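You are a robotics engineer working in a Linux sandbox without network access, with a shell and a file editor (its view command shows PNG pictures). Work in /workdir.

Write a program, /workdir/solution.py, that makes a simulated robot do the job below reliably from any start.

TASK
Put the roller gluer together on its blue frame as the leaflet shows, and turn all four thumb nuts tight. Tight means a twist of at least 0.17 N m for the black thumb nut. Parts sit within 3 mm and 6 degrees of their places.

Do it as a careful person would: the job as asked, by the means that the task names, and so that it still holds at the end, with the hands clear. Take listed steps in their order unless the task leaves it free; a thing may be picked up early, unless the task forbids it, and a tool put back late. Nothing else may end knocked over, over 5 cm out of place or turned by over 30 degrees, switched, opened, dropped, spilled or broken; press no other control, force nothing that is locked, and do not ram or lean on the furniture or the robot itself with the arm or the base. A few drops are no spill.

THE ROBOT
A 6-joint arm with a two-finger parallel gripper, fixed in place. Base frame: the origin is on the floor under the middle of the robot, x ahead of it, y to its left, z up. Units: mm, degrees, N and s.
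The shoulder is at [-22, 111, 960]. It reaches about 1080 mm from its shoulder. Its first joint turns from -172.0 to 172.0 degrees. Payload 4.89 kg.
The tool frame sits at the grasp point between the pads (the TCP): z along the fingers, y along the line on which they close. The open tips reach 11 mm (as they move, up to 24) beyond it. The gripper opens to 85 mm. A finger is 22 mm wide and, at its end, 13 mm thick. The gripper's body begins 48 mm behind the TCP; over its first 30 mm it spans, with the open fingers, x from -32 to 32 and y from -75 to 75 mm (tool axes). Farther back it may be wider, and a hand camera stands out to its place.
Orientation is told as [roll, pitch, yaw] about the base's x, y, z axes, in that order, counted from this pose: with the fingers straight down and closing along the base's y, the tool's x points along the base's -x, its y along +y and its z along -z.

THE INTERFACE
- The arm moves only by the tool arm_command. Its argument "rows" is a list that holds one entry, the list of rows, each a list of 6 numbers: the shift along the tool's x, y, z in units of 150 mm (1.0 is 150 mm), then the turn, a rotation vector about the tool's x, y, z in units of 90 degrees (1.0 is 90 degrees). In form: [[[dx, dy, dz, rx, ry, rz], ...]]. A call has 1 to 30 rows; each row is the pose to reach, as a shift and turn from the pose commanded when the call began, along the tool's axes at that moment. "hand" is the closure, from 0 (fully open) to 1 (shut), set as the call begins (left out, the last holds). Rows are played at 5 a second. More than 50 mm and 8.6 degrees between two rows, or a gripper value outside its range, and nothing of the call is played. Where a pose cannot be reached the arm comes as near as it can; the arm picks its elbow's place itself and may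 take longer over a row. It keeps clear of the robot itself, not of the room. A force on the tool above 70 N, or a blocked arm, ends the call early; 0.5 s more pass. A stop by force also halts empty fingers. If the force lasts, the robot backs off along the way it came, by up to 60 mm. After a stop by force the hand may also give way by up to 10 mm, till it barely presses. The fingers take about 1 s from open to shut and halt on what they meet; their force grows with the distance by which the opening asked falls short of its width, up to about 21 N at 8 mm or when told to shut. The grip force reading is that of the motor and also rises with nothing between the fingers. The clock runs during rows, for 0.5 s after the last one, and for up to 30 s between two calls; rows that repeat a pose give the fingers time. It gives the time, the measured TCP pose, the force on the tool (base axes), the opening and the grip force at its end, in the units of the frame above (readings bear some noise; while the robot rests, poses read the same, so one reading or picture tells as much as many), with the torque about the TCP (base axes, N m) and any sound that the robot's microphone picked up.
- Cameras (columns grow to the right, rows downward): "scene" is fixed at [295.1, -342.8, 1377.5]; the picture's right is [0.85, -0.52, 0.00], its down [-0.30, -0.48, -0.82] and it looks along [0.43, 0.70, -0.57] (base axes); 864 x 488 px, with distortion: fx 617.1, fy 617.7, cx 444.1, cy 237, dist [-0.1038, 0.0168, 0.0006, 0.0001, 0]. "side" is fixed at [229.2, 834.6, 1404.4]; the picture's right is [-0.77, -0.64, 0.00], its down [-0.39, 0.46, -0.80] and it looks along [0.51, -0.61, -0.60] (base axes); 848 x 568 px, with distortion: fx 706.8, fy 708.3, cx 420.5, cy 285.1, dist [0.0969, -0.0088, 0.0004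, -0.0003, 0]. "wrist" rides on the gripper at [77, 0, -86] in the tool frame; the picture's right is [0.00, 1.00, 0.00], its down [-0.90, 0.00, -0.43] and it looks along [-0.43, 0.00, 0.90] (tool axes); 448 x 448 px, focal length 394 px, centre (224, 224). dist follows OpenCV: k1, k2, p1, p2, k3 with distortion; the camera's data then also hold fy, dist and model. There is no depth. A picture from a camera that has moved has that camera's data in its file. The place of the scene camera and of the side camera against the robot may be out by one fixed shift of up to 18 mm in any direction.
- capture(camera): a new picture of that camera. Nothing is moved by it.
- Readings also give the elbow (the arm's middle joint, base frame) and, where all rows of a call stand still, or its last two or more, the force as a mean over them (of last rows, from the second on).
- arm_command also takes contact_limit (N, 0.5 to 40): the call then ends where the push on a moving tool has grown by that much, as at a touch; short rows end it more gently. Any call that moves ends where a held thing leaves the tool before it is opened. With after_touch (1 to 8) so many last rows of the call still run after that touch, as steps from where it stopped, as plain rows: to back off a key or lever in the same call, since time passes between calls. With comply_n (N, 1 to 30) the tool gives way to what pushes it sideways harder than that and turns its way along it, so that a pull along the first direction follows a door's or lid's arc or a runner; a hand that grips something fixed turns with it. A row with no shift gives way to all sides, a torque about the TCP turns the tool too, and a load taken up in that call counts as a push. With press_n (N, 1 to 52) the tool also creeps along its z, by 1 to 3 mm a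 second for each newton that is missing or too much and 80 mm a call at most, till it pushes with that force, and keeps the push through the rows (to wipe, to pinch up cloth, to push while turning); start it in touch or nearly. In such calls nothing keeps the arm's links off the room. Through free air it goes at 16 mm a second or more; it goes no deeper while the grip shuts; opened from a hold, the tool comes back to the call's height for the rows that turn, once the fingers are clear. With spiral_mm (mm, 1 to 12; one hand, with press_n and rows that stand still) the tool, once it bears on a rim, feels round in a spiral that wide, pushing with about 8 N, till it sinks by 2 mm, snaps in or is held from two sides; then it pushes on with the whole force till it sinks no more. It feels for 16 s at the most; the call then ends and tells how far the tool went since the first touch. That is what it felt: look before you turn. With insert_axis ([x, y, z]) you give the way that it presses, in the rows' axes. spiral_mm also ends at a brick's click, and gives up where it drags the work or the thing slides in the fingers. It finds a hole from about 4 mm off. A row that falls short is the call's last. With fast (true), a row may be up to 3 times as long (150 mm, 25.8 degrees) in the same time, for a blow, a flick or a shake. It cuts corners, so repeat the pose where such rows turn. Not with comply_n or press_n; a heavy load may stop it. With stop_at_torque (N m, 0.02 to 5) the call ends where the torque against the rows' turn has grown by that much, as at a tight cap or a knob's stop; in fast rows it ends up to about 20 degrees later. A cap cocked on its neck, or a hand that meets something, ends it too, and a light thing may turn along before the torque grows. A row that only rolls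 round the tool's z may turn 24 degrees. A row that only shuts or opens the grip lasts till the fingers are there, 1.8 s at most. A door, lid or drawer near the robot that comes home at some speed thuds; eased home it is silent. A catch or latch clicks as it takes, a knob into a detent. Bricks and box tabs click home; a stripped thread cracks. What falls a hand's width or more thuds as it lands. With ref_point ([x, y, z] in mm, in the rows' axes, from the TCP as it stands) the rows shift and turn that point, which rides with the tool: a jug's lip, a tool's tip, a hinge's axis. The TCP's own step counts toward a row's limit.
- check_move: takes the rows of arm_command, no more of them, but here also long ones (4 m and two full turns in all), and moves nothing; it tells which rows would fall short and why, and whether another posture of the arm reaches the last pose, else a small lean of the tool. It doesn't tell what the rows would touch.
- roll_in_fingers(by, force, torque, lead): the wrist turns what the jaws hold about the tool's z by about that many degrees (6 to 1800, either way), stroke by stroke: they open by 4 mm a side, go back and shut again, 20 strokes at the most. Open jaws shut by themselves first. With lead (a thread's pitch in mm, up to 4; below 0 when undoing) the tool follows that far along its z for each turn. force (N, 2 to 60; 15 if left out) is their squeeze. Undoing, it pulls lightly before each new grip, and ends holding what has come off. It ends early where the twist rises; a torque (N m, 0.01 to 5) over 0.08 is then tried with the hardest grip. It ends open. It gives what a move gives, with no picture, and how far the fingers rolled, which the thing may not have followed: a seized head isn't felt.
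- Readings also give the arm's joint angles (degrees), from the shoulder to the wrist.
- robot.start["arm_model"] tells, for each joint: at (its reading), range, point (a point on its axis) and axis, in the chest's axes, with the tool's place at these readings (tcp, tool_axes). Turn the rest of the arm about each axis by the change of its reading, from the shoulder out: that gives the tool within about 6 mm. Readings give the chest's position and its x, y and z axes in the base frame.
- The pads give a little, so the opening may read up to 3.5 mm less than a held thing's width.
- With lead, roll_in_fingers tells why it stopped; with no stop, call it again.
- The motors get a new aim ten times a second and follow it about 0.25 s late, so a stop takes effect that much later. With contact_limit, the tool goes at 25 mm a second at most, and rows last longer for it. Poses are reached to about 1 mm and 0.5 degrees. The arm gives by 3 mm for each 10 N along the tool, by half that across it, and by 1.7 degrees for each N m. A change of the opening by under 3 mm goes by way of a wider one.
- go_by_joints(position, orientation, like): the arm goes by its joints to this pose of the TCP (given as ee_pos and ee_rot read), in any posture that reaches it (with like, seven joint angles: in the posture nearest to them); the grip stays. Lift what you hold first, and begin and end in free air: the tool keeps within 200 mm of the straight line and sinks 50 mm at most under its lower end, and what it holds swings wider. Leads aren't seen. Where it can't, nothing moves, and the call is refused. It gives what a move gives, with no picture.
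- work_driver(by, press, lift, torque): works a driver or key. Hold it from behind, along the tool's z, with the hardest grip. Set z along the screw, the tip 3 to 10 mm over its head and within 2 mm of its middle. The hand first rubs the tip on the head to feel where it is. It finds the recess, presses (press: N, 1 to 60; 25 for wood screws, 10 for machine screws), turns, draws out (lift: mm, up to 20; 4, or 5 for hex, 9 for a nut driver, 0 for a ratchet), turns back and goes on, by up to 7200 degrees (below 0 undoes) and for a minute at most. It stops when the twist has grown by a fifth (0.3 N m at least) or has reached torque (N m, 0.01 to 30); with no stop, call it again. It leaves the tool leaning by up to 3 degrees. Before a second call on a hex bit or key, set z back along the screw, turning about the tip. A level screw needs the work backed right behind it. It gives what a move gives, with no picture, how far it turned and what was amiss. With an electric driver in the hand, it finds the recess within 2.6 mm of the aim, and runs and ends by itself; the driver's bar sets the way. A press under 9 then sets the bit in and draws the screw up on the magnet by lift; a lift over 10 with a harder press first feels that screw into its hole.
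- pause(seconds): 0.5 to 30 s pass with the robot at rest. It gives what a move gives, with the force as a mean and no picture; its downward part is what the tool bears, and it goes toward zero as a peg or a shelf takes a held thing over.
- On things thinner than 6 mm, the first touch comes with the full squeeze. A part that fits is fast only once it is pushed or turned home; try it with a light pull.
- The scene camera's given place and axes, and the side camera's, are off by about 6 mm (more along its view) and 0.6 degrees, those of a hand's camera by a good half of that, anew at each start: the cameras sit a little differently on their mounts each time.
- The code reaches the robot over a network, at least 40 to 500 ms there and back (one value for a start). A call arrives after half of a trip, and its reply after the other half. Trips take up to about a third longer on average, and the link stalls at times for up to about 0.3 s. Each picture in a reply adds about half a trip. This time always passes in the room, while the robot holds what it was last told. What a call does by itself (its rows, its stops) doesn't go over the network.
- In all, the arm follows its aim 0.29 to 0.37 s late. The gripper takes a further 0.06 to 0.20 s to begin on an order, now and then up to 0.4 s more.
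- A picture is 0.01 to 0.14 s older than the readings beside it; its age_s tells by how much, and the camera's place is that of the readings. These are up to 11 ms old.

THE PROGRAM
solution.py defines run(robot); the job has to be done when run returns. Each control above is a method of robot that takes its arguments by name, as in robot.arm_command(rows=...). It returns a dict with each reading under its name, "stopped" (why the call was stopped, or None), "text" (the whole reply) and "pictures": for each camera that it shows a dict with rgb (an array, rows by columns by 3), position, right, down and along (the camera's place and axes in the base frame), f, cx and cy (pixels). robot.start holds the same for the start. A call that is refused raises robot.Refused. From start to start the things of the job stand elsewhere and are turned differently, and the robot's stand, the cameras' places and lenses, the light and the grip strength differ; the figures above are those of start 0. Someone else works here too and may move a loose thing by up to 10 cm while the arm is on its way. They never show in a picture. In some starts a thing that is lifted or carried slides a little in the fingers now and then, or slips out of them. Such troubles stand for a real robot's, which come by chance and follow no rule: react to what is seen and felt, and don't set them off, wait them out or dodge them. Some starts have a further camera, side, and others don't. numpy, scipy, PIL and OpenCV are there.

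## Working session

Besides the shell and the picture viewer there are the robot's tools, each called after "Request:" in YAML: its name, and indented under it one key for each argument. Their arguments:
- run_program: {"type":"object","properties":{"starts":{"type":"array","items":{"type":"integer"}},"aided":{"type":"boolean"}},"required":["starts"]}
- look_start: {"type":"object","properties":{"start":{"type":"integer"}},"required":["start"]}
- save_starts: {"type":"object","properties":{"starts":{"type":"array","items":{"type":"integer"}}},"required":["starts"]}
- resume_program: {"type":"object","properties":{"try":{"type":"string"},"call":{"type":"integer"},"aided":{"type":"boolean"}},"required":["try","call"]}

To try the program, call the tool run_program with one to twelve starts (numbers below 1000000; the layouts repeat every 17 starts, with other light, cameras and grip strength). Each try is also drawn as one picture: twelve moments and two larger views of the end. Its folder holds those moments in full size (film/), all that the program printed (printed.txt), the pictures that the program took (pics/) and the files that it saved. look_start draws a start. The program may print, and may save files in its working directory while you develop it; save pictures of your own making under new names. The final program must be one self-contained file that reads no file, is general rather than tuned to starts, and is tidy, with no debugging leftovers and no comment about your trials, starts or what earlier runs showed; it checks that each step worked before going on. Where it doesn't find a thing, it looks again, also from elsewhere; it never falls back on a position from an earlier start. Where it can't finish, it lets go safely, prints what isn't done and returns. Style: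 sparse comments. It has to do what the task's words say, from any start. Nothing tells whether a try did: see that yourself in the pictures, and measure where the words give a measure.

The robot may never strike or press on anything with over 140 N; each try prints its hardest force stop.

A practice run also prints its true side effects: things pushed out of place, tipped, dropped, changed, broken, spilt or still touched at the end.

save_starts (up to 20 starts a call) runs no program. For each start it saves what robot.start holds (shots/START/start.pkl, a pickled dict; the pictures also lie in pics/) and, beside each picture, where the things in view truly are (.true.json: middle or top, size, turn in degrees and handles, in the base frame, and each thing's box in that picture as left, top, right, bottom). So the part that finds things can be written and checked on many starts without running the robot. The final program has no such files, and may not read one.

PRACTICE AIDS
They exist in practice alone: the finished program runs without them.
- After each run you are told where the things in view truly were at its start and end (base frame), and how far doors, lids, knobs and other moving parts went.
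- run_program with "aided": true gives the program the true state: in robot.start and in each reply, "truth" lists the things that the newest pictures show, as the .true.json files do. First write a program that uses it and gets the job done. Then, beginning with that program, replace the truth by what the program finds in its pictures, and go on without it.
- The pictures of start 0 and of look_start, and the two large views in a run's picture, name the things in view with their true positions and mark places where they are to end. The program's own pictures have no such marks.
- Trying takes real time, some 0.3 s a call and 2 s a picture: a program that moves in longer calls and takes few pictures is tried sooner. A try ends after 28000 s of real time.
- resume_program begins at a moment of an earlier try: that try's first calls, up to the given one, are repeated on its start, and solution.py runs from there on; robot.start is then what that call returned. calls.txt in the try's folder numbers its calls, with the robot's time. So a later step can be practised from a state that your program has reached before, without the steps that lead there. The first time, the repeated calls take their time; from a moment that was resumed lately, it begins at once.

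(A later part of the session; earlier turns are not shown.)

```bash
cd /workdir && cat src/g_job.py
```

```text
# ---------------------------------------------------------------- the job

SURVEY = ((200, -30), (200, 170), (0, 190), (-210, 190), (-210, -30))


class Unfinished(Exception):
    pass


class Upset(Exception):
    """A move ended early, or what was held is gone."""


def seated(step, T, within=2.2):
    shift, swing = min((gap(T, place) for place in step.goal @ equals(step.kind)), key=lambda g: g[1])
    if step.kind.spin is not None:
        swing = min(angle(T[:3, :3] @ step.kind.spin, S[:3, :3] @ step.kind.spin) for S in equals(step.kind))
    return shift < within and swing < 2 * within


class Job:
    def __init__(self, robot):
        self.robot, self.arm, self.bench = robot, Arm(robot), Bench()
        self.held, self.hold, self.grip_width, self.done = None, None, 0, []

    # -- moving and looking

    def space(self, *without):
        return Space(self.arm, self.bench, self.bench.others(self.held, *without))

    def site(self, *added):
        return Space(self.arm, self.bench, self.bench.others(*self.bench.loose()) + list(added))

    def check(self, went_through=True):
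        if not went_through or self.held and self.arm.width < self.grip_width - 2.5:
            raise Upset

    def travel(self, T, opening=None):
        arm = self.arm
        points = [hand_shape(round(width)).skin for width in {arm.width, opening or arm.width}]
        points += [apply(self.hold, self.held.shape.skin)] if self.held else []
        up, across, down = self.space().route(arm.tool, T, np.vstack(points))
        if gap(arm.tool, up[-1])[0] > 3:
            self.check(arm.through(up, 20))
        hand = {} if opening is None else {"hand": closure(opening)}
        down = across[-1:] + down if gap(across[-1], T)[0] > 3 else []
        self.check(arm.through(across + down + [T, T], 30 if self.held else 42, **hand))

    def look(self):
        view = self.arm.look()
        if not self.held:
            self.bench.chart(view)
        return view

    def viewpoint(self, target, distance, roll=0, lean=-18):
        """A pose from which the hand's camera looks at the target, leaning outward as far as the reach asks."""
        arm, target = self.arm, np.array(target, float)
        side = cross(unit((target - arm.shoulder) * (1, 1, 0)), Z)
        for outward in range(0, 64, 4):
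            T = arm.rolled(raised(pose(target), 200)[:3, 3], -Z, roll) @ pose(R=turn(Y, -lean))
            T = pose(target, turn(side, outward) @ T[:3, :3])
            camera = T @ arm.mount
            T = shifted(T, target - distance * camera[:3, 2] - camera[:3, 3])
            if arm.reaches(T, 12):
                break
        return arm.within_reach(T)

    def view_of(self, target, distance, roll=0, lean=-18):
        T = self.viewpoint(target, distance, roll, lean)
        space = self.space()
        self.travel(raised(T, max(space.overlap(space.easy, T, hand_shape(85).skin) + 15, space.arm_overlap(T) + 15, 0)))
        return self.look()

    # -- finding the frame and the parts

    def frame_guesses(self, view):
        found = []
        for _, p in sorted(blobs(view, "blue", 75, 30), key=lambda blob: -blob[0])[:4]:
            if 300 < norm((p - self.arm.shoulder)[:2]) < 1000:
                found += scan(FRAME, view, [flat(p[0], p[1], 0, yaw) @ flat(0, 25, 0) for yaw in range(0, 360, 15)], 24)[:1]
        return sorted(found, key=lambda guess: -guess[0])

    def find_frame(self):
        arm, pictures = self.arm, self.robot.start["pictures"]
        guesses = [guess for camera in ("scene", "side") if camera in pictures
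                   for guess in self.frame_guesses(View(pictures[camera], arm.origin))]
        places = [apply(T, (0, -30, 30)) for score, T in sorted(guesses, key=lambda guess: -guess[0])[:3] if score > 0.2]
        places += [arm.shoulder * (1, 1, 0) + turn(Z, bearing) @ (650, 0, 30) for bearing in (0, 25, -25, 50, -50, 75, -75)]
        for place in places:
            self.check(arm.move(self.viewpoint(place, 360, lean=-15), 40, rest=2))
            view = arm.look()
            for score, F in self.frame_guesses(view)[:1]:
                if score > 0.4 and (views := self.measure_frame(F, view)):
                    return views
        raise Unfinished("the blue frame was not found")

    def measure_frame(self, F, first):
        """Looks at the frame from all sides, corrects the camera's mount, and makes the frame's axes the working axes."""
        arm, views = self.arm, [first]
        for roll, lean, distance in ((0, 5, 250), (95, 10, 270), (160, -15, 300), (-95, 10, 270)):
            self.check(arm.move(self.viewpoint(apply(F, (0, -25, 55)), distance, roll, lean), 40, rest=2))
            views.append(arm.look())
        F = search(FRAME, F, views, leeway((5, 5, 3), (0, 0, 4)))[0]
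        F, support = calibrate(arm.mount, F, views, (8, 6, 4, 3, 2))
        if support < 0.55:
            arm.mount[:] = GIVEN_MOUNT
            return None
        for x, y in SURVEY:
            self.check(arm.move(self.viewpoint(apply(F, (x, y, 0)), 370), 40, rest=2))
            views.append(arm.look())
        F = calibrate(arm.mount, F, views, (4, 3, 2, 2, 1.5, 1.5))[0]
        arm.rebase(F)
        for view in views:
            view.tool = inv(F) @ view.tool
        return views

    def survey(self):
        bench, views = self.bench, self.find_frame()
        bench.find_cradle(views)
        bench.stock(views)
        for view in views:
            bench.chart(view)
        self.seek()

    def review(self, view, *known):
        """Forgets the loose parts that are no longer where the view should show them."""
        for thing in self.bench.loose():
            if thing not in (self.held, *known):
                stencil = Stencil(view, thing.shape, thing.T, self.bench.others(thing))
                if stencil.share > 0.7 and stencil.score(thing.T[None])[0] < 0.3 and not self.bench.follow(thing, [view]):
                    self.bench.lose(thing)

    def seek(self):
        """Looks again where something was amiss, and then all over the bench while a part is missing."""
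        bench, views = self.bench, []
        doubtful, bench.lost = [(*p[:2], 0) for p in bench.lost], []
        places = doubtful + [(0, -40, 40)] + [(x, y, 0) for x, y in SURVEY]
        for n, (roll, place) in enumerate(itertools.product((0, 90, -90), places)):
            if n >= len(doubtful) and not bench.missing():
                break
            views = views[-3:] + [self.view_of(place, 340, roll)]
            self.review(views[-1])
            bench.stock(views)
            bench.stock(views, tumbled=True)
        bench.lost = []

    # -- taking and laying down

    def take(self, thing, plan, *purpose):
        arm, bench = self.arm, self.bench
        for _ in range(4):
            above = arm.within_reach(raised(thing.T @ plan.G, 70))
            self.travel(above, plan.opening)
            count, view = len(bench.things), self.look()
            if not bench.follow(thing, [view]):
                bench.lose(thing)
            self.review(view, thing)
            if len(bench.things) < count:
                return False
            T = thing.T @ plan.G
            if self.space().cost(T, plan.width, plan.opening) == np.inf:
                plan = self.space().pick(thing, *purpose)
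                if not plan:
                    return False
            elif max(gap(above, arm.within_reach(raised(T, 70)))) < 3:
                break
        T = thing.T @ plan.G
        arrived = arm.through([arm.within_reach(raised(T, height)) for height in (55, 30)] + [T, T], 8, contact_limit=6)
        if arrived:
            arm.grip(0)
        if not arrived or not 0.7 * plan.width - 4 < arm.width < plan.width + 3:
            thing.shunned.append(T)
            bench.lost.append(thing.T[:3, 3])
            if arrived:
                arm.grip(plan.opening)
            return False
        hold = inv(arm.tool) @ thing.T
        self.held, self.grip_width, thing.shunned = thing, arm.width, []
        self.hold = shifted(hold, (inv(plan.G) - hold)[1, 3] * Y)
        return True

    def release(self, opening):
        thing, self.held = self.held, None
        thing.T = levelled(thing.kind, self.arm.tool @ self.hold)
        self.arm.grip(opening)
        return thing

    def parking(self):
        """A pose on the bare bench for the held part, from which it can be taken again with ease."""
        arm, bench, kind, G = self.arm, self.bench, self.held.kind, inv(self.hold)
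        space = Space(arm, bench, bench.others(self.held) + [Thing(step.kind.shape, step.goal) for step in STEPS])
        free = bench.bare & (space.easy[::COARSE, ::COARSE] == 0)
        room = COARSE * ndimage.distance_transform_edt(free)
        far = np.maximum(np.linalg.norm((bench.cells - arm.shoulder)[..., :2], axis=2) - 850, 0)
        merit = np.minimum(room, kind.radius + 35) - 0.3 * far - 0.02 * np.linalg.norm(bench.cells - arm.tool[:3, 3], axis=2)
        turns, costs = stances(kind, G)
        R, opening, options = turns[costs.argmin()], min(self.grip_width + 12, 85), []
        for _ in range(30):
            i = np.unravel_index(merit.argmax(), merit.shape)
            for yaw in range(0, 360, 20):
                T = kind.resting(turn(Z, yaw) @ R, *bench.cells[i][:2])
                i0, i1 = np.clip((apply(T, kind.shape.skin)[:, :2] - MAP_CORNER) // COARSE, 0, np.array(room.shape) - 1).astype(int).T
                clear = room[i0, i1].min()
                if clear > 0:
                    options.append((space.cost(T @ G, self.grip_width, opening) - 0.3 * min(clear, 25) - 0.2 * merit[i], T))
            merit[np.linalg.norm(bench.cells - bench.cells[i], axis=2) < 25] = -1e3
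        best = None
        for cost, T in sorted((option for option in options if option[0] < np.inf), key=lambda option: option[0])[:6]:
            again = space.pick(Thing(kind.shape, levelled(kind, T), kind), next(step for step in STEPS if step.kind is kind), self.site())
            if again and (best is None or cost + again.cost < best[0]):
                best = cost + again.cost, T
        if best is None:
            raise Unfinished(f"no room to lay down the {kind.name}")
        return best[1]

    def lay_down(self):
        T = self.parking() @ inv(self.hold)
        self.travel(raised(T, 15))
        self.arm.move(raised(T, -8), 2, contact_limit=3)
        self.check()
        thing = self.release(self.grip_width + 12)
        thing.T = rested(thing.kind, thing.T)

    def set_aside(self, thing, seen=()):
        plan = self.space().pick(thing)
        if not plan:
            self.uncover(thing, seen)
        elif self.take(thing, plan):
            self.lay_down()

    def uncover(self, thing, seen=()):
        """Moves away one of the neighbours that keep the hand from a thing."""
        near = [other for other in self.bench.loose() if other not in (thing, *seen) and apart(thing, other) < 60]
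        near.sort(key=lambda other: (not self.space(other).pick(thing), apart(thing, other)))
        if not near:
            raise Unfinished(f"the {thing.kind.name} cannot be gripped")
        self.set_aside(near[0], (thing, *seen))

    def in_the_way(self, step, thing, plan):
        """A loose part that would hinder this step, or be hard to get at after it."""
        site = self.site()
        seat, after = site.seat(step, plan.G, plan.width), self.site(Thing(step.kind.shape, step.goal))
        points = apply(step.goal, step.kind.shape.skin)
        if seat:
            points = np.vstack([points, apply(raised(seat.place, seat.above) @ plan.G, hand_shape(round(plan.width + RELEASE)).skin)])
        for other in self.bench.loose():
            if other is not thing and norm((other.T - step.goal)[:2, 3]) < 190:
                if (lookup(grown(self.bench.heights([other], False), 4), points) - points[:, 2]).max() > -3:
                    return other
                later = after.pick(other)
                if (not later or later.cost > 15) and (now := site.pick(other)) and (not later or later.cost > now.cost + 10):
                    return other
        return None

    def fetch(self, step):
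        if self.bench.lost or not self.bench.loose(step.kind):
            self.seek()
        if not self.bench.loose(step.kind):
            raise Unfinished(f"no {step.kind.name} was found")
        for thing in self.bench.loose(step.kind):
            if self.accept(step, thing):
                return None
            if step.kind is NUT and seated(step, shifted(thing.T, -2.5 * Z), 4.5):
                return self.tighten(step, thing)
        space, site = self.space(), self.site()
        plans = [(space.pick(thing, step, site), thing) for thing in self.bench.loose(step.kind) if not self.bench.pinned(thing)]
        plans = [(plan, thing) for plan, thing in plans if plan]
        if not plans:
            return self.uncover(self.bench.loose(step.kind)[0])
        plan, thing = min(plans, key=lambda option: option[0].cost)
        if other := self.in_the_way(step, thing, plan):
            return self.set_aside(other)
        self.take(thing, plan, step, site)

    # -- putting parts in

    def sight_held(self, view):
        """Measures how the part lies between the fingers, assuming no more slip than the picture calls for."""
        kind, axes = self.held.kind, view.tool[:3, :3]
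        T, others = view.tool @ self.hold, self.bench.others(self.held)
        seen = Sighting(kind, T, [view], leeway((2, 0.3, 2), (0.3, 2, 0.3), axes), others)
        if not seen.sound or seen.merit < 1.85:
            spread = leeway((5, 0.3, 5), (0.3, 10, 0.3), axes)
            rival = Sighting(kind, search(kind.shape, T, [view], spread, others, 4)[0], [view], spread, others)
            seen = max(seen, rival, key=lambda s: s.merit)
        if not seen.sound:
            return False
        if math.radians(gap(seen.T, T)[1]) * kind.shape.radius < 1.4:
            seen = Sighting(kind, pose(seen.T[:3, 3], T[:3, :3]), [view], leeway((2, 0.5, 2), 0, axes), others)
            still = Sighting(kind, T, [view], leeway((1, 1, 0), 0), others)
            if gap(still.T, T)[0] < 1 and still.edges > seen.edges - 0.13:
                seen = still
        self.hold = inv(view.tool) @ seen.T
        return True

    def insert(self, step):
        arm, shift, failures = self.arm, None, 0
        for _ in range(8):
            seat = self.space().seat(step, inv(self.hold), self.grip_width + 1)
            if not seat or failures > 2:
                break
            hover = raised(seat.place, step.entry + HOVER) @ inv(self.hold)
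            if shift is not None and max(gap(hover, arm.tool)) < 4:
                if self.lower(step, shifted(seat.place, shift), seat.above):
                    return self.let_go(step, seat)
                failures += 1
            self.travel(hover)
            view = self.look()
            F = refine(FRAME, np.eye(4), [view], leeway((0.5, 0.5, 0), 0), self.bench.things[1:], (2, 1.5))[0]
            shift = np.clip(F[:3, 3], -1, 1) if self.sight_held(view) else None
        self.lay_down()

    def lower(self, step, place, above):
        """Lowers the part from just over the frame until it is home, feeling for the way in if it catches."""
        arm, T = self.arm, place @ inv(self.hold)

        def descend(start):
            arm.play([start] * 2 + arm.line(start, raised(start, (T - start)[2, 3] + (above or -2.5)), 5), contact_limit=5)
            self.check()
            return (arm.tool - T)[2, 3] < above + 2.2

        home = descend(raised(T, step.entry + HOVER / 2))
        if step.kind is NUT:
            return self.start_thread(step)
        if not home:
            arm.feel(5, 2.5)
            self.check()
        return home or (arm.tool - T)[2, 3] < step.entry - 1.5 and descend(arm.tool)

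    def start_thread(self, step):
        """Turns the held nut onto its stud; True if it then resists a light pull."""
        arm = self.arm
        arm.play([arm.tool] * 2, press_n=4)
        tool, room = inv(step.goal) @ arm.tool, np.clip(160 - arm.roll(arm.tool), 16, 180)
        arm.play([step.goal @ flat(0, 0, 0, -degrees) @ tool for degrees in np.arange(8, room, 8)], press_n=4)
        self.check()
        free = arm.move(raised(arm.tool, 5), 2.5, contact_limit=7)
        self.check()
        return not free

    def let_go(self, step, seat):
        thing = self.release(self.grip_width + 1 + RELEASE)
        thing.T = seat.place
        if step.kind is NUT:
            thing.T = raised(seat.place, step.entry)
            return self.tighten(step, thing)
        return self.inspect(step, thing)

    def tighten(self, step, nut):
        arm = self.arm
        self.travel(arm.rolled(apply(step.goal, (0, 0, (nut.T - step.goal)[2, 3] + 21)), -Z, 0), 36)
        nut.T, nut.tight = step.goal, any(arm.twist(1200) and arm.twist(90) for _ in range(3))
        if self.inspect(step, nut) and not nut.fitted:
            raise Unfinished("a thumb nut does not screw down tight")

    def inspect(self, step, thing):
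        """Looks whether the part has stayed in its place; False if it is nowhere near."""
        arm, others = self.arm, self.bench.others(thing)
        points, space = apply(thing.T, thing.shape.skin[::5]), self.space()
        options = [arm.within_reach(shifted(arm.tool, 65 * Z + arm.tool[:3, :2] @ (x, y))) for x in (0, -30) for y in (0, 50, -50)]
        options = [raised(T, max(space.overlap(space.easy, T, hand_shape(60).skin) + 12, 0)) for T in options]
        options.sort(key=lambda T: gap(T, arm.tool)[0] / 400 - arm.would_show(T, points, others))
        for T in options[:2]:
            self.travel(T, max(arm.width, 60))
            view = self.look()
            if self.bench.follow(thing, [view], free=True):
                ray = unit(thing.T[:3, 3] - view.eye)
                thing.T = shifted(thing.T, ray * np.clip((step.goal - thing.T)[:3, 3] @ ray, -2, 2))
                self.accept(step, thing)
                return True
        self.bench.lose(thing)
        return False

    def accept(self, step, thing):
        if seated(step, thing.T) and (thing.tight or step.kind is not NUT):
            thing.T, thing.fitted = step.goal, True
            self.done.append(step)
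        return thing.fitted

    # -- the whole

    def recover(self):
        arm = self.arm
        arm.note(self.robot.pause(seconds=1))
        if self.held and arm.width < self.grip_width - 2.5:
            self.held.T = arm.tool @ self.hold
            self.bench.lose(self.held)
            self.held = None
        arm.move(arm.within_reach(raised(arm.tool, 25)), 8)

    def work(self):
        for number, step in enumerate(STEPS):
            for _ in range(24):
                if len(self.done) > number:
                    break
                try:
                    self.insert(step) if self.held else self.fetch(step)
                except (Upset, self.robot.Refused):
                    self.recover()
            if len(self.done) <= number:
                raise Unfinished(f"the {step.kind.name} would not go in")

    def withdraw(self):
        """Puts down whatever is still held, and takes the hand up and clear."""
        arm, troubles = self.arm, (Unfinished, Upset, self.robot.Refused)
        with contextlib.suppress(*troubles):
            if self.held:
                self.lay_down()
        with contextlib.suppress(*troubles):
            if self.held:
                arm.move(raised(arm.tool, -200), 5, contact_limit=3)
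                self.release(self.grip_width + 12)
            arm.move(arm.within_reach(raised(arm.tool, max(260 - arm.tool[2, 3], 0))), 20)


def run(robot):
    job = Job(robot)
    try:
        job.survey()
        job.work()
        print("The gluer is together, and its four thumb nuts are tight.")
    except (Unfinished, Upset, robot.Refused) as why:
        print(f"Stopped: {str(why) or 'a move ended early'}.")
        print("Not fitted:", ", ".join(step.kind.name for step in STEPS[len(job.done):]))
    job.withdraw()
```

```bash
cd /workdir && cut -c1-220 src/d_vision.py
```

```text
# ---------------------------------------------------------------- seeing

GIVEN_MOUNT = pose((76.8, 0, -86.13), turn((-19.98, -19.98, 88.39), 1))
BENCH_GREEN = np.array([100.0, 121.0, 96.0])
# Each paint's weight, its mean redness, yellowness and brightness, and the lower triangle of its scatter.
PALETTE = [
    ("bench", 11.27, (-5.5, 3.8, 59.3), (0.5, 0.0, 0.5, -0.2, 0.0, 0.8)),
    ("bench", 0.73, (-5.0, 3.7, 55.2), (1.1, 0.1, 0.8, 0.0, -0.1, 1.7)),
    ("blue", 0.98, (-5.2, -7.9, 52.9), (2.3, 2.0, 1.7, -0.3, -0.1, 2.4)),
    ("blue", 3.02, (-4.4, -7.3, 58.4), (2.4, 2.7, 1.5, 1.1, 0.3, 2.6)),
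    ("wood", 2.32, (10.8, 15.5, 60.7), (1.7, 1.1, 1.4, -0.4, 0.1, 2.0)),
    ("wood", 0.68, (9.6, 15.6, 54.3), (3.1, 2.2, 1.5, 0.7, 0.1, 2.0)),
    ("pale", 0.02, (-1.5, 3.3, 56.2), (2.0, 0.1, 1.7, 0.5, 0.0, 1.7)),
    ("pale", 0.72, (1.1, 3.9, 60.0), (1.6, 1.3, 1.6, 0.2, -0.2, 2.7)),
    ("pale", 0.47, (1.3, 4.0, 64.9), (1.4, 1.2, 1.9, -0.1, 0.2, 1.5)),
    ("pale", 0.28, (-0.8, -0.2, 65.9), (1.5, 1.3, 1.9, 0.6, 0.0, 1.3)),
    ("black", 0.2, (1.0, 2.9, 48.7), (2.0, 1.4, 2.0, 0.1, 0.5, 2.0)),
    ("black", 0.8, (1.6, 2.6, 55.2), (1.2, 0.5, 1.2, 1.0, 0.4, 3.0)),
    ("brass", 0.6, (10.8, 27.5, 58.0), (2.5, 2.0, 2.1, -1.2, 0.3, 2.7)),
    ("brass", 0.24, (4.5, 21.6, 52.5), (3.0, 1.1, 4.3, 0.8, -0.3, 1.8)),
    ("brass", 0.16, (0.7, 8.7, 64.5), (2.6, 5.8, 5.0, -0.7, -0.3, 1.7)),
    ("yellow", 0.28, (8.9, 32.0, 57.3), (2.3, 1.5, 2.9, -1.0, 1.1, 2.5)),
    ("yellow", 0.72, (4.9, 27.1, 63.4), (3.1, 3.7, 2.8, -0.5, 0.0, 1.1)),
    ("orange", 1.0, (22.7, 24.6, 58.0), (5.1, 5.3, 3.0, -0.9, 0.1, 3.4)),
    ("red", 1.0, (33.7, 19.3, 57.3), (6.7, 3.4, 1.1, -0.3, -1.1, 3.7)),
    ("green", 1.0, (-18.5, 10.6, 57.0), (2.6, -0.7, 1.1, 0.2, 0.1, 2.3)),
    ("purple", 1.0, (10.4, -10.0, 59.9), (1.8, -1.3, 1.5, -0.1, 1.0, 2.4)),
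]
PAINTS = list(dict.fromkeys(paint for paint, *_ in PALETTE))


def sample(image, uv, how=cv2.INTER_LINEAR):
    flat_uv = uv.reshape(len(uv), -1, 2).astype(np.float32)
    found = cv2.remap(image, flat_uv[..., 0], flat_uv[..., 1], how, borderMode=cv2.BORDER_REPLICATE)
    return found.reshape(uv.shape[:-1] + image.shape[2:])


def balanced(rgb):
    """The picture with its colours scaled so that the bench, where it does not shine, has its usual green."""
    for _ in range(3):
        pixels = rgb[::3, ::3].reshape(-1, 3)
        r, g, b = np.log(pixels + 2).T
        greenish = (g - r > 0.04) & (g - b > 0.02) & (g - r < 0.45)
        if greenish.sum() > 100:
            rgb = rgb * (BENCH_GREEN / np.median(pixels[greenish & (g - r >= np.median((g - r)[greenish]))], 0))
    return rgb.astype(np.float32)


def features(rgb):
    r, g, b = np.moveaxis(np.clip(rgb, 0, 255), -1, 0)
    total = r + g + b + 60
    return np.array([100 * (r - g) / total, 100 * ((r + g) / 2 - b) / total, 10 * np.log(total)])


def sheen(colour):
    """How the bench's colour strays from the usual one across the picture, as a smooth surface."""
    small = colour[:, 4::8, 4::8] - features(BENCH_GREEN)[:, None, None]
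    v, u = np.meshgrid(*(np.linspace(-1, 1, n) for n in small.shape[1:]), indexing="ij")
    terms = np.array([(u ** i * v ** j).ravel() for i in range(5) for j in range(5 - i)]).T
    stray = small.reshape(3, -1).T
    fit = np.zeros_like(stray)
    for scale in (1.5, 1.2, 1.0, 0.8, 0.8):
        weight = np.exp(-(((stray - fit) / (scale, 0.8 * scale, 1.5 * scale)) ** 2).sum(1) / 2)[:, None]
        fit = terms @ np.linalg.solve(terms.T @ (weight * terms) + 3 * np.eye(terms.shape[1]), terms.T @ (weight * stray))
    fit = np.clip(fit, (-2, -2, -3), (3.6, 2, 3)).T.reshape(small.shape).astype(np.float32)
    return np.array([cv2.resize(plane, colour.shape[:0:-1]) for plane in fit])


class View:
    """A picture and its camera. A hand camera's view follows later changes to its mount."""

    def __init__(self, picture, origin, mount=None, width=85.0):
        self.f = np.array([picture["f"], picture.get("fy", picture["f"])])
        self.centre = np.array([picture["cx"], picture["cy"]]) - 0.5
        rgb = picture["rgb"]
        if "dist" in picture:
            K = np.array([[self.f[0], 0, self.centre[0]], [0, self.f[1], self.centre[1]], [0, 0, 1]])
            rgb = cv2.undistort(rgb, K, np.array(picture["dist"], float))
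        self.rgb = balanced(cv2.GaussianBlur(rgb.astype(np.float32), (0, 0), 0.6))
        self.size = np.array(rgb.shape[1::-1])
        axes = np.column_stack([picture[k] for k in ("right", "down", "along")])
        self.tool = origin @ pose(picture["position"], Rotation.from_matrix(axes).as_matrix()) @ inv(GIVEN_MOUNT)
        self.mount = GIVEN_MOUNT if mount is None else mount
        self.fingers = None if mount is None else hand_shape(round(width), False)

    @property
    def T(self):
        return self.tool @ self.mount

    @property
    def eye(self):
        return self.T[:3, 3]

    def likeness(self):
        """For each paint and pixel, from 0 to 1, how well the paint could explain the pixel."""
        colour = features(self.rgb)
        colour, matt = colour.reshape(3, -1), (colour - sheen(colour)).reshape(3, -1)
        density = np.zeros((len(PAINTS), colour.shape[1]), np.float32)
        for paint, weight, mean, lower in PALETTE:
            L = np.zeros((3, 3), np.float32)
            L[np.tril_indices(3)] = lower
            z = np.linalg.inv(L) @ ((matt if paint == "bench" else colour) - np.float32(mean)[:, None])
            density[PAINTS.index(paint)] += weight * (1 + (z * z).sum(0) / 6) ** -4.5 / L.diagonal().prod()
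        return (density / (0.8 * density + 0.2 * density.sum(0) + 1e-6)).reshape(-1, *self.rgb.shape[:2])

    def project(self, p):
        q = apply(inv(self.T), p)
        return q[..., :2] / np.maximum(q[..., 2:], 1) * self.f + self.centre

    def rays(self, uv):
        d = np.concatenate([(uv - self.centre) / self.f, np.ones_like(uv[..., :1])], -1) @ self.T[:3, :3].T
        return d / np.linalg.norm(d, axis=-1, keepdims=True)

    def at_height(self, uv, z):
        d = self.rays(np.asarray(uv, float))
        return self.eye + d * (z - self.eye[2]) / np.minimum(d[..., 2:], -0.05)

    def shows(self, p, others=(), border=3):
        uv = self.project(p)
        shown = ((uv > border) & (uv < self.size - 1 - border)).all(1)
        if not shown.any():
            return shown
        eye, middle = self.eye, p[shown].mean(0)
        way, spread = unit(middle - eye), np.linalg.norm(p[shown] - middle, axis=1).max()
        for thing in [Thing(self.fingers, self.tool), *others] if self.fingers else others:
            to = thing.T[:3, 3] - eye
            if to @ to - (to @ way) ** 2 < (thing.shape.radius + spread) ** 2 and shown.any():
                shown[shown] = ~thing.hides(eye, p[shown])
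        return shown

    def nearest_edges(self, uv, n, reach):
        """For each pixel, the way along n to the likeliest edge within reach, and that edge's contrast."""
        step = 0.25 if reach < 3 else 0.5
        half = round(0.75 / step + 0.1)
        s = np.arange(-reach - 1, reach + 1.01, step)
        line, along = uv[:, None] + s[:, None] * n[:, None], (n[:, ::-1] * [1, -1])[:, None]
        profile = sum(sample(self.rgb, line + k * along, cv2.INTER_CUBIC) for k in (-1, 0, 1)) / 3
        g, s = np.linalg.norm(profile[:, 2 * half:] - profile[:, :-2 * half], axis=2), s[half:-half]
        a, b, c = g[:, :-2], g[:, 1:-1], g[:, 2:]
        peaks = b * (b >= a) * (b >= c)
        i, j = np.arange(len(g)), (np.minimum(peaks, 40) ** 0.5 * np.exp(-(s[1:-1] / reach) ** 2)).argmax(1)
        a, b, c = a[i, j], b[i, j], c[i, j]
        return s[j + 1] + step * np.clip(0.5 * (a - c) / np.minimum(a - 2 * b + c, -1e-6), -1, 1), peaks[i, j]


class Edges:
    """How far a shape's edges lie from those in a view, and how that changes with its pose and the camera's."""

    def __init__(self, view, shape, T, reach, others=()):
        p, t, _ = shape.seen_edges(apply(inv(T), view.eye))
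        p, t = apply(T, p), t @ T[:3, :3].T
        uv = view.project(p)
        along = view.project(p + t) - uv
        length = np.linalg.norm(along, axis=1)
        keep = view.shows(p, others) & (length > 0.35 * view.f[0] / norm(T[:3, 3] - view.eye))
        p, uv, n = p[keep], uv[keep], (along[keep] / length[keep, None])[:, ::-1] * [1, -1]
        self.count = len(p)
        self.off, contrast = view.nearest_edges(uv, n, reach) if len(p) else np.zeros((2, 0))
        self.weight = np.clip(contrast / 30, 0, 1) ** 2 * (contrast > 7)
        self.found = int(((contrast > 9) & (np.abs(self.off) < 1.2)).sum())
        q = apply(inv(view.T), p)
        g = np.column_stack([n, -(n * q[:, :2]).sum(1) / q[:, 2]]) * view.f[0] / q[:, 2:]
        outer = g @ view.T[:3, :3].T
        self.by_pose = np.column_stack([outer, np.radians(np.cross(p - T[:3, 3], outer))])
        self.by_camera = -np.column_stack([g, np.radians(np.cross(q, g))])


def solve(J, off, weight, scale, prior, drift):
    """A robust least-squares step; prior is the information that pulls the earlier drift back."""
    step = np.zeros(J.shape[1])
    for _ in range(5):
        w = weight / (1 + ((off - J @ step) / scale) ** 2)
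        step = np.linalg.solve(J.T @ (J * w[:, None]) + prior, J.T @ (w * off) - prior @ drift)
    return step


def leeway(shift, swing, axes=np.eye(3)):
    """How far a pose may be out, along and about the given axes."""
    return np.kron(np.eye(2), axes) * np.r_[np.broadcast_to(shift, 3), np.broadcast_to(swing, 3)]


def refine(shape, T, views, spread, others=(), reaches=(4, 3, 2, 1.5)):
    """Fits a pose to edges; also returns how many edge points were found and how many looked for."""
    prior, drift = np.linalg.inv(spread @ spread.T + 1e-4 * np.eye(6)), np.zeros(6)
    for reach in reaches:
        seen = [Edges(view, shape, T, reach, others) for view in views]
        J, off, weight = (np.concatenate([getattr(e, k) for e in seen]) for k in ("by_pose", "off", "weight"))
        step = solve(J, off, weight, max(0.4, reach / 4), prior, drift)
        T, drift = nudged(T, step), drift + step
    return T, sum(e.found for e in seen), sum(e.count for e in seen)


def calibrate(mount, F, views, reaches):
    """Corrects the camera's mount in place, from views of the frame; returns the frame's pose and the share of edges found."""
    prior = np.diag(np.array([9, 9, 9, 0.01, 0.01, 9, 5, 5, 5, 1, 1, 1]) ** -2.0)
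    for reach in reaches:
        seen = [Edges(view, FRAME, F, reach) for view in views]
        J, K, off, weight = (np.concatenate([getattr(e, k) for e in seen]) for k in ("by_pose", "by_camera", "off", "weight"))
        step = solve(np.hstack([J, K]), off, weight, max(0.4, reach / 4), prior, np.zeros(12))
        F = nudged(F, step[:6])
        mount[:] = mount @ pose(step[6:9], turn(step[9:], 1))
    return F, sum(e.found for e in seen) / max(sum(e.count for e in seen), 1)


class Stencil:
    """The points of a shape that a view shows, with a halo round them, to score nearby poses by colour."""

    def __init__(self, view, shape, T, others=(), cells=26):
        self.view = view
        uv = np.clip(view.project(apply(T, shape.corners)), -100, view.size + 100)
        pitch = max(1.0, math.sqrt(np.prod(np.ptp(uv, axis=0))) / cells)
        halo = max(4.5, 1.5 * pitch)
        axes = [np.arange(a - halo, b + halo, pitch) for a, b in zip(uv.min(0), uv.max(0))]
        o, d = apply(inv(T), view.eye), view.rays(np.stack(np.meshgrid(*axes), -1)) @ T[:3, :3]
        depth, solid = shape.cast(o, d)
        away, nearest = ndimage.distance_transform_edt(~np.isfinite(depth), return_indices=True)
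        depth, solid = depth[tuple(nearest)], solid[tuple(nearest)]
        keep = ((away == 0) | (away * pitch >= 2) & (away * pitch <= halo)) & np.isfinite(depth)
        points, inside, solid = o + d[keep] * depth[keep, None], away[keep] == 0, solid[keep]
        shown = view.shows(apply(T, points), others, border=1)
        self.share = (shown & inside).sum() / max(inside.sum(), 1)
        self.points, self.inside = points[shown], inside[shown]
        self.paints = np.array([PAINTS.index(s.paint) for s in shape.solids])[solid[shown]]
        self.weights = np.where(self.inside, 1 / max(self.inside.sum(), 1), -1 / max((~self.inside).sum(), 1))

    def values(self, poses, paints):
        view, M = self.view, (inv(self.view.T) @ poses).astype(np.float32)
        x, y, z = (M[:, :3, :3] @ self.points.T.astype(np.float32) + M[:, :3, 3:]).transpose(1, 0, 2)
        u, v = (np.clip((w / z * float(view.f[i]) + float(view.centre[i] + 0.5)).astype(int), 0, view.size[i] - 1)
                for i, w in enumerate((x, y)))
        return view.likeness.take((paints * view.size[1] + v) * view.size[0] + u)

    def score(self, poses):
        return self.values(poses, self.paints) @ self.weights

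    def ground(self, T, others):
        """For each point of the halo, whether it shows the bench or a known thing."""
        halo = apply(T, self.points[~self.inside])
        known = ~self.view.shows(self.view.eye + 3 * (halo - self.view.eye), others, border=0)
        return known | (self.values(T[None], 0)[0, ~self.inside] > 0.3)


def scattered(T, d):
    poses = np.tile(T, (len(d), 1, 1))
    poses[:, :3, :3] = Rotation.from_rotvec(d[:, 3:], degrees=True).as_matrix() @ T[:3, :3]
    poses[:, :3, 3] += d[:, :3]
    return poses


def colour_score(stencils, poses):
    return sum(s.share * s.score(poses) for s in stencils) / max(sum(s.share for s in stencils), 0.3)


def search(shape, T, views, spread, others=(), rounds=3):
    """Fits a pose by colour, from further off than edges allow."""
    rng = np.random.default_rng(0)
    for _ in range(rounds):
        stencils = [Stencil(view, shape, T, others) for view in views]
        mean, width = np.zeros(spread.shape[1]), 1.0
        for _ in range(3):
            d = mean + width * rng.normal(size=(90, len(mean)))
            d[0] = mean
            scores = colour_score(stencils, scattered(T, d @ spread.T))
            best = d[np.argsort(-scores)[:10]]
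            mean, width = best.mean(0), best.std(0) + 0.15 * width
        T, spread = nudged(T, spread @ mean), 0.5 * spread
    return T, scores.max()


def scan(shape, view, poses, reach, others=()):
    """Slides each pose about by up to reach, and returns them with their scores, best first."""
    steps = np.linspace(-reach, reach, 9)
    d = np.array([(x, y, 0, 0, 0, 0) for x in steps for y in steps])
    found = []
    for T in poses:
        moved = scattered(T, d)
        scores = colour_score([Stencil(view, shape, T, others, cells=20)], moved)
        found.append((scores.max(), moved[scores.argmax()]))
    return sorted(found, key=lambda item: -item[0])


def blobs(view, paint, radius, height):
    """Places at this height where the view shows a patch of the paint of about this radius, each with its contrast."""
    small = [cv2.resize(view.likeness[PAINTS.index(p)], None, fx=0.25, fy=0.25, interpolation=cv2.INTER_AREA)
             for p in (paint, "bench", "blue", "wood")]
    r = 0.25 * radius * view.f[0] / norm(view.at_height(view.centre, height) - view.eye)
    response = cv2.GaussianBlur(small[0], (0, 0), 0.6 * r) - cv2.GaussianBlur(small[0], (0, 0), 1.5 * r)
    response *= 0.2 + cv2.GaussianBlur(np.minimum(sum(small[1:]), 1), (0, 0), 1.5 * r)
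    v, u = np.nonzero((response == ndimage.maximum_filter(response, 2 * round(r / 2) + 3)) & (response > 0.06))
    return list(zip(response[v, u], view.at_height(np.column_stack([u, v]) * 4 + 1.5, height)))
```

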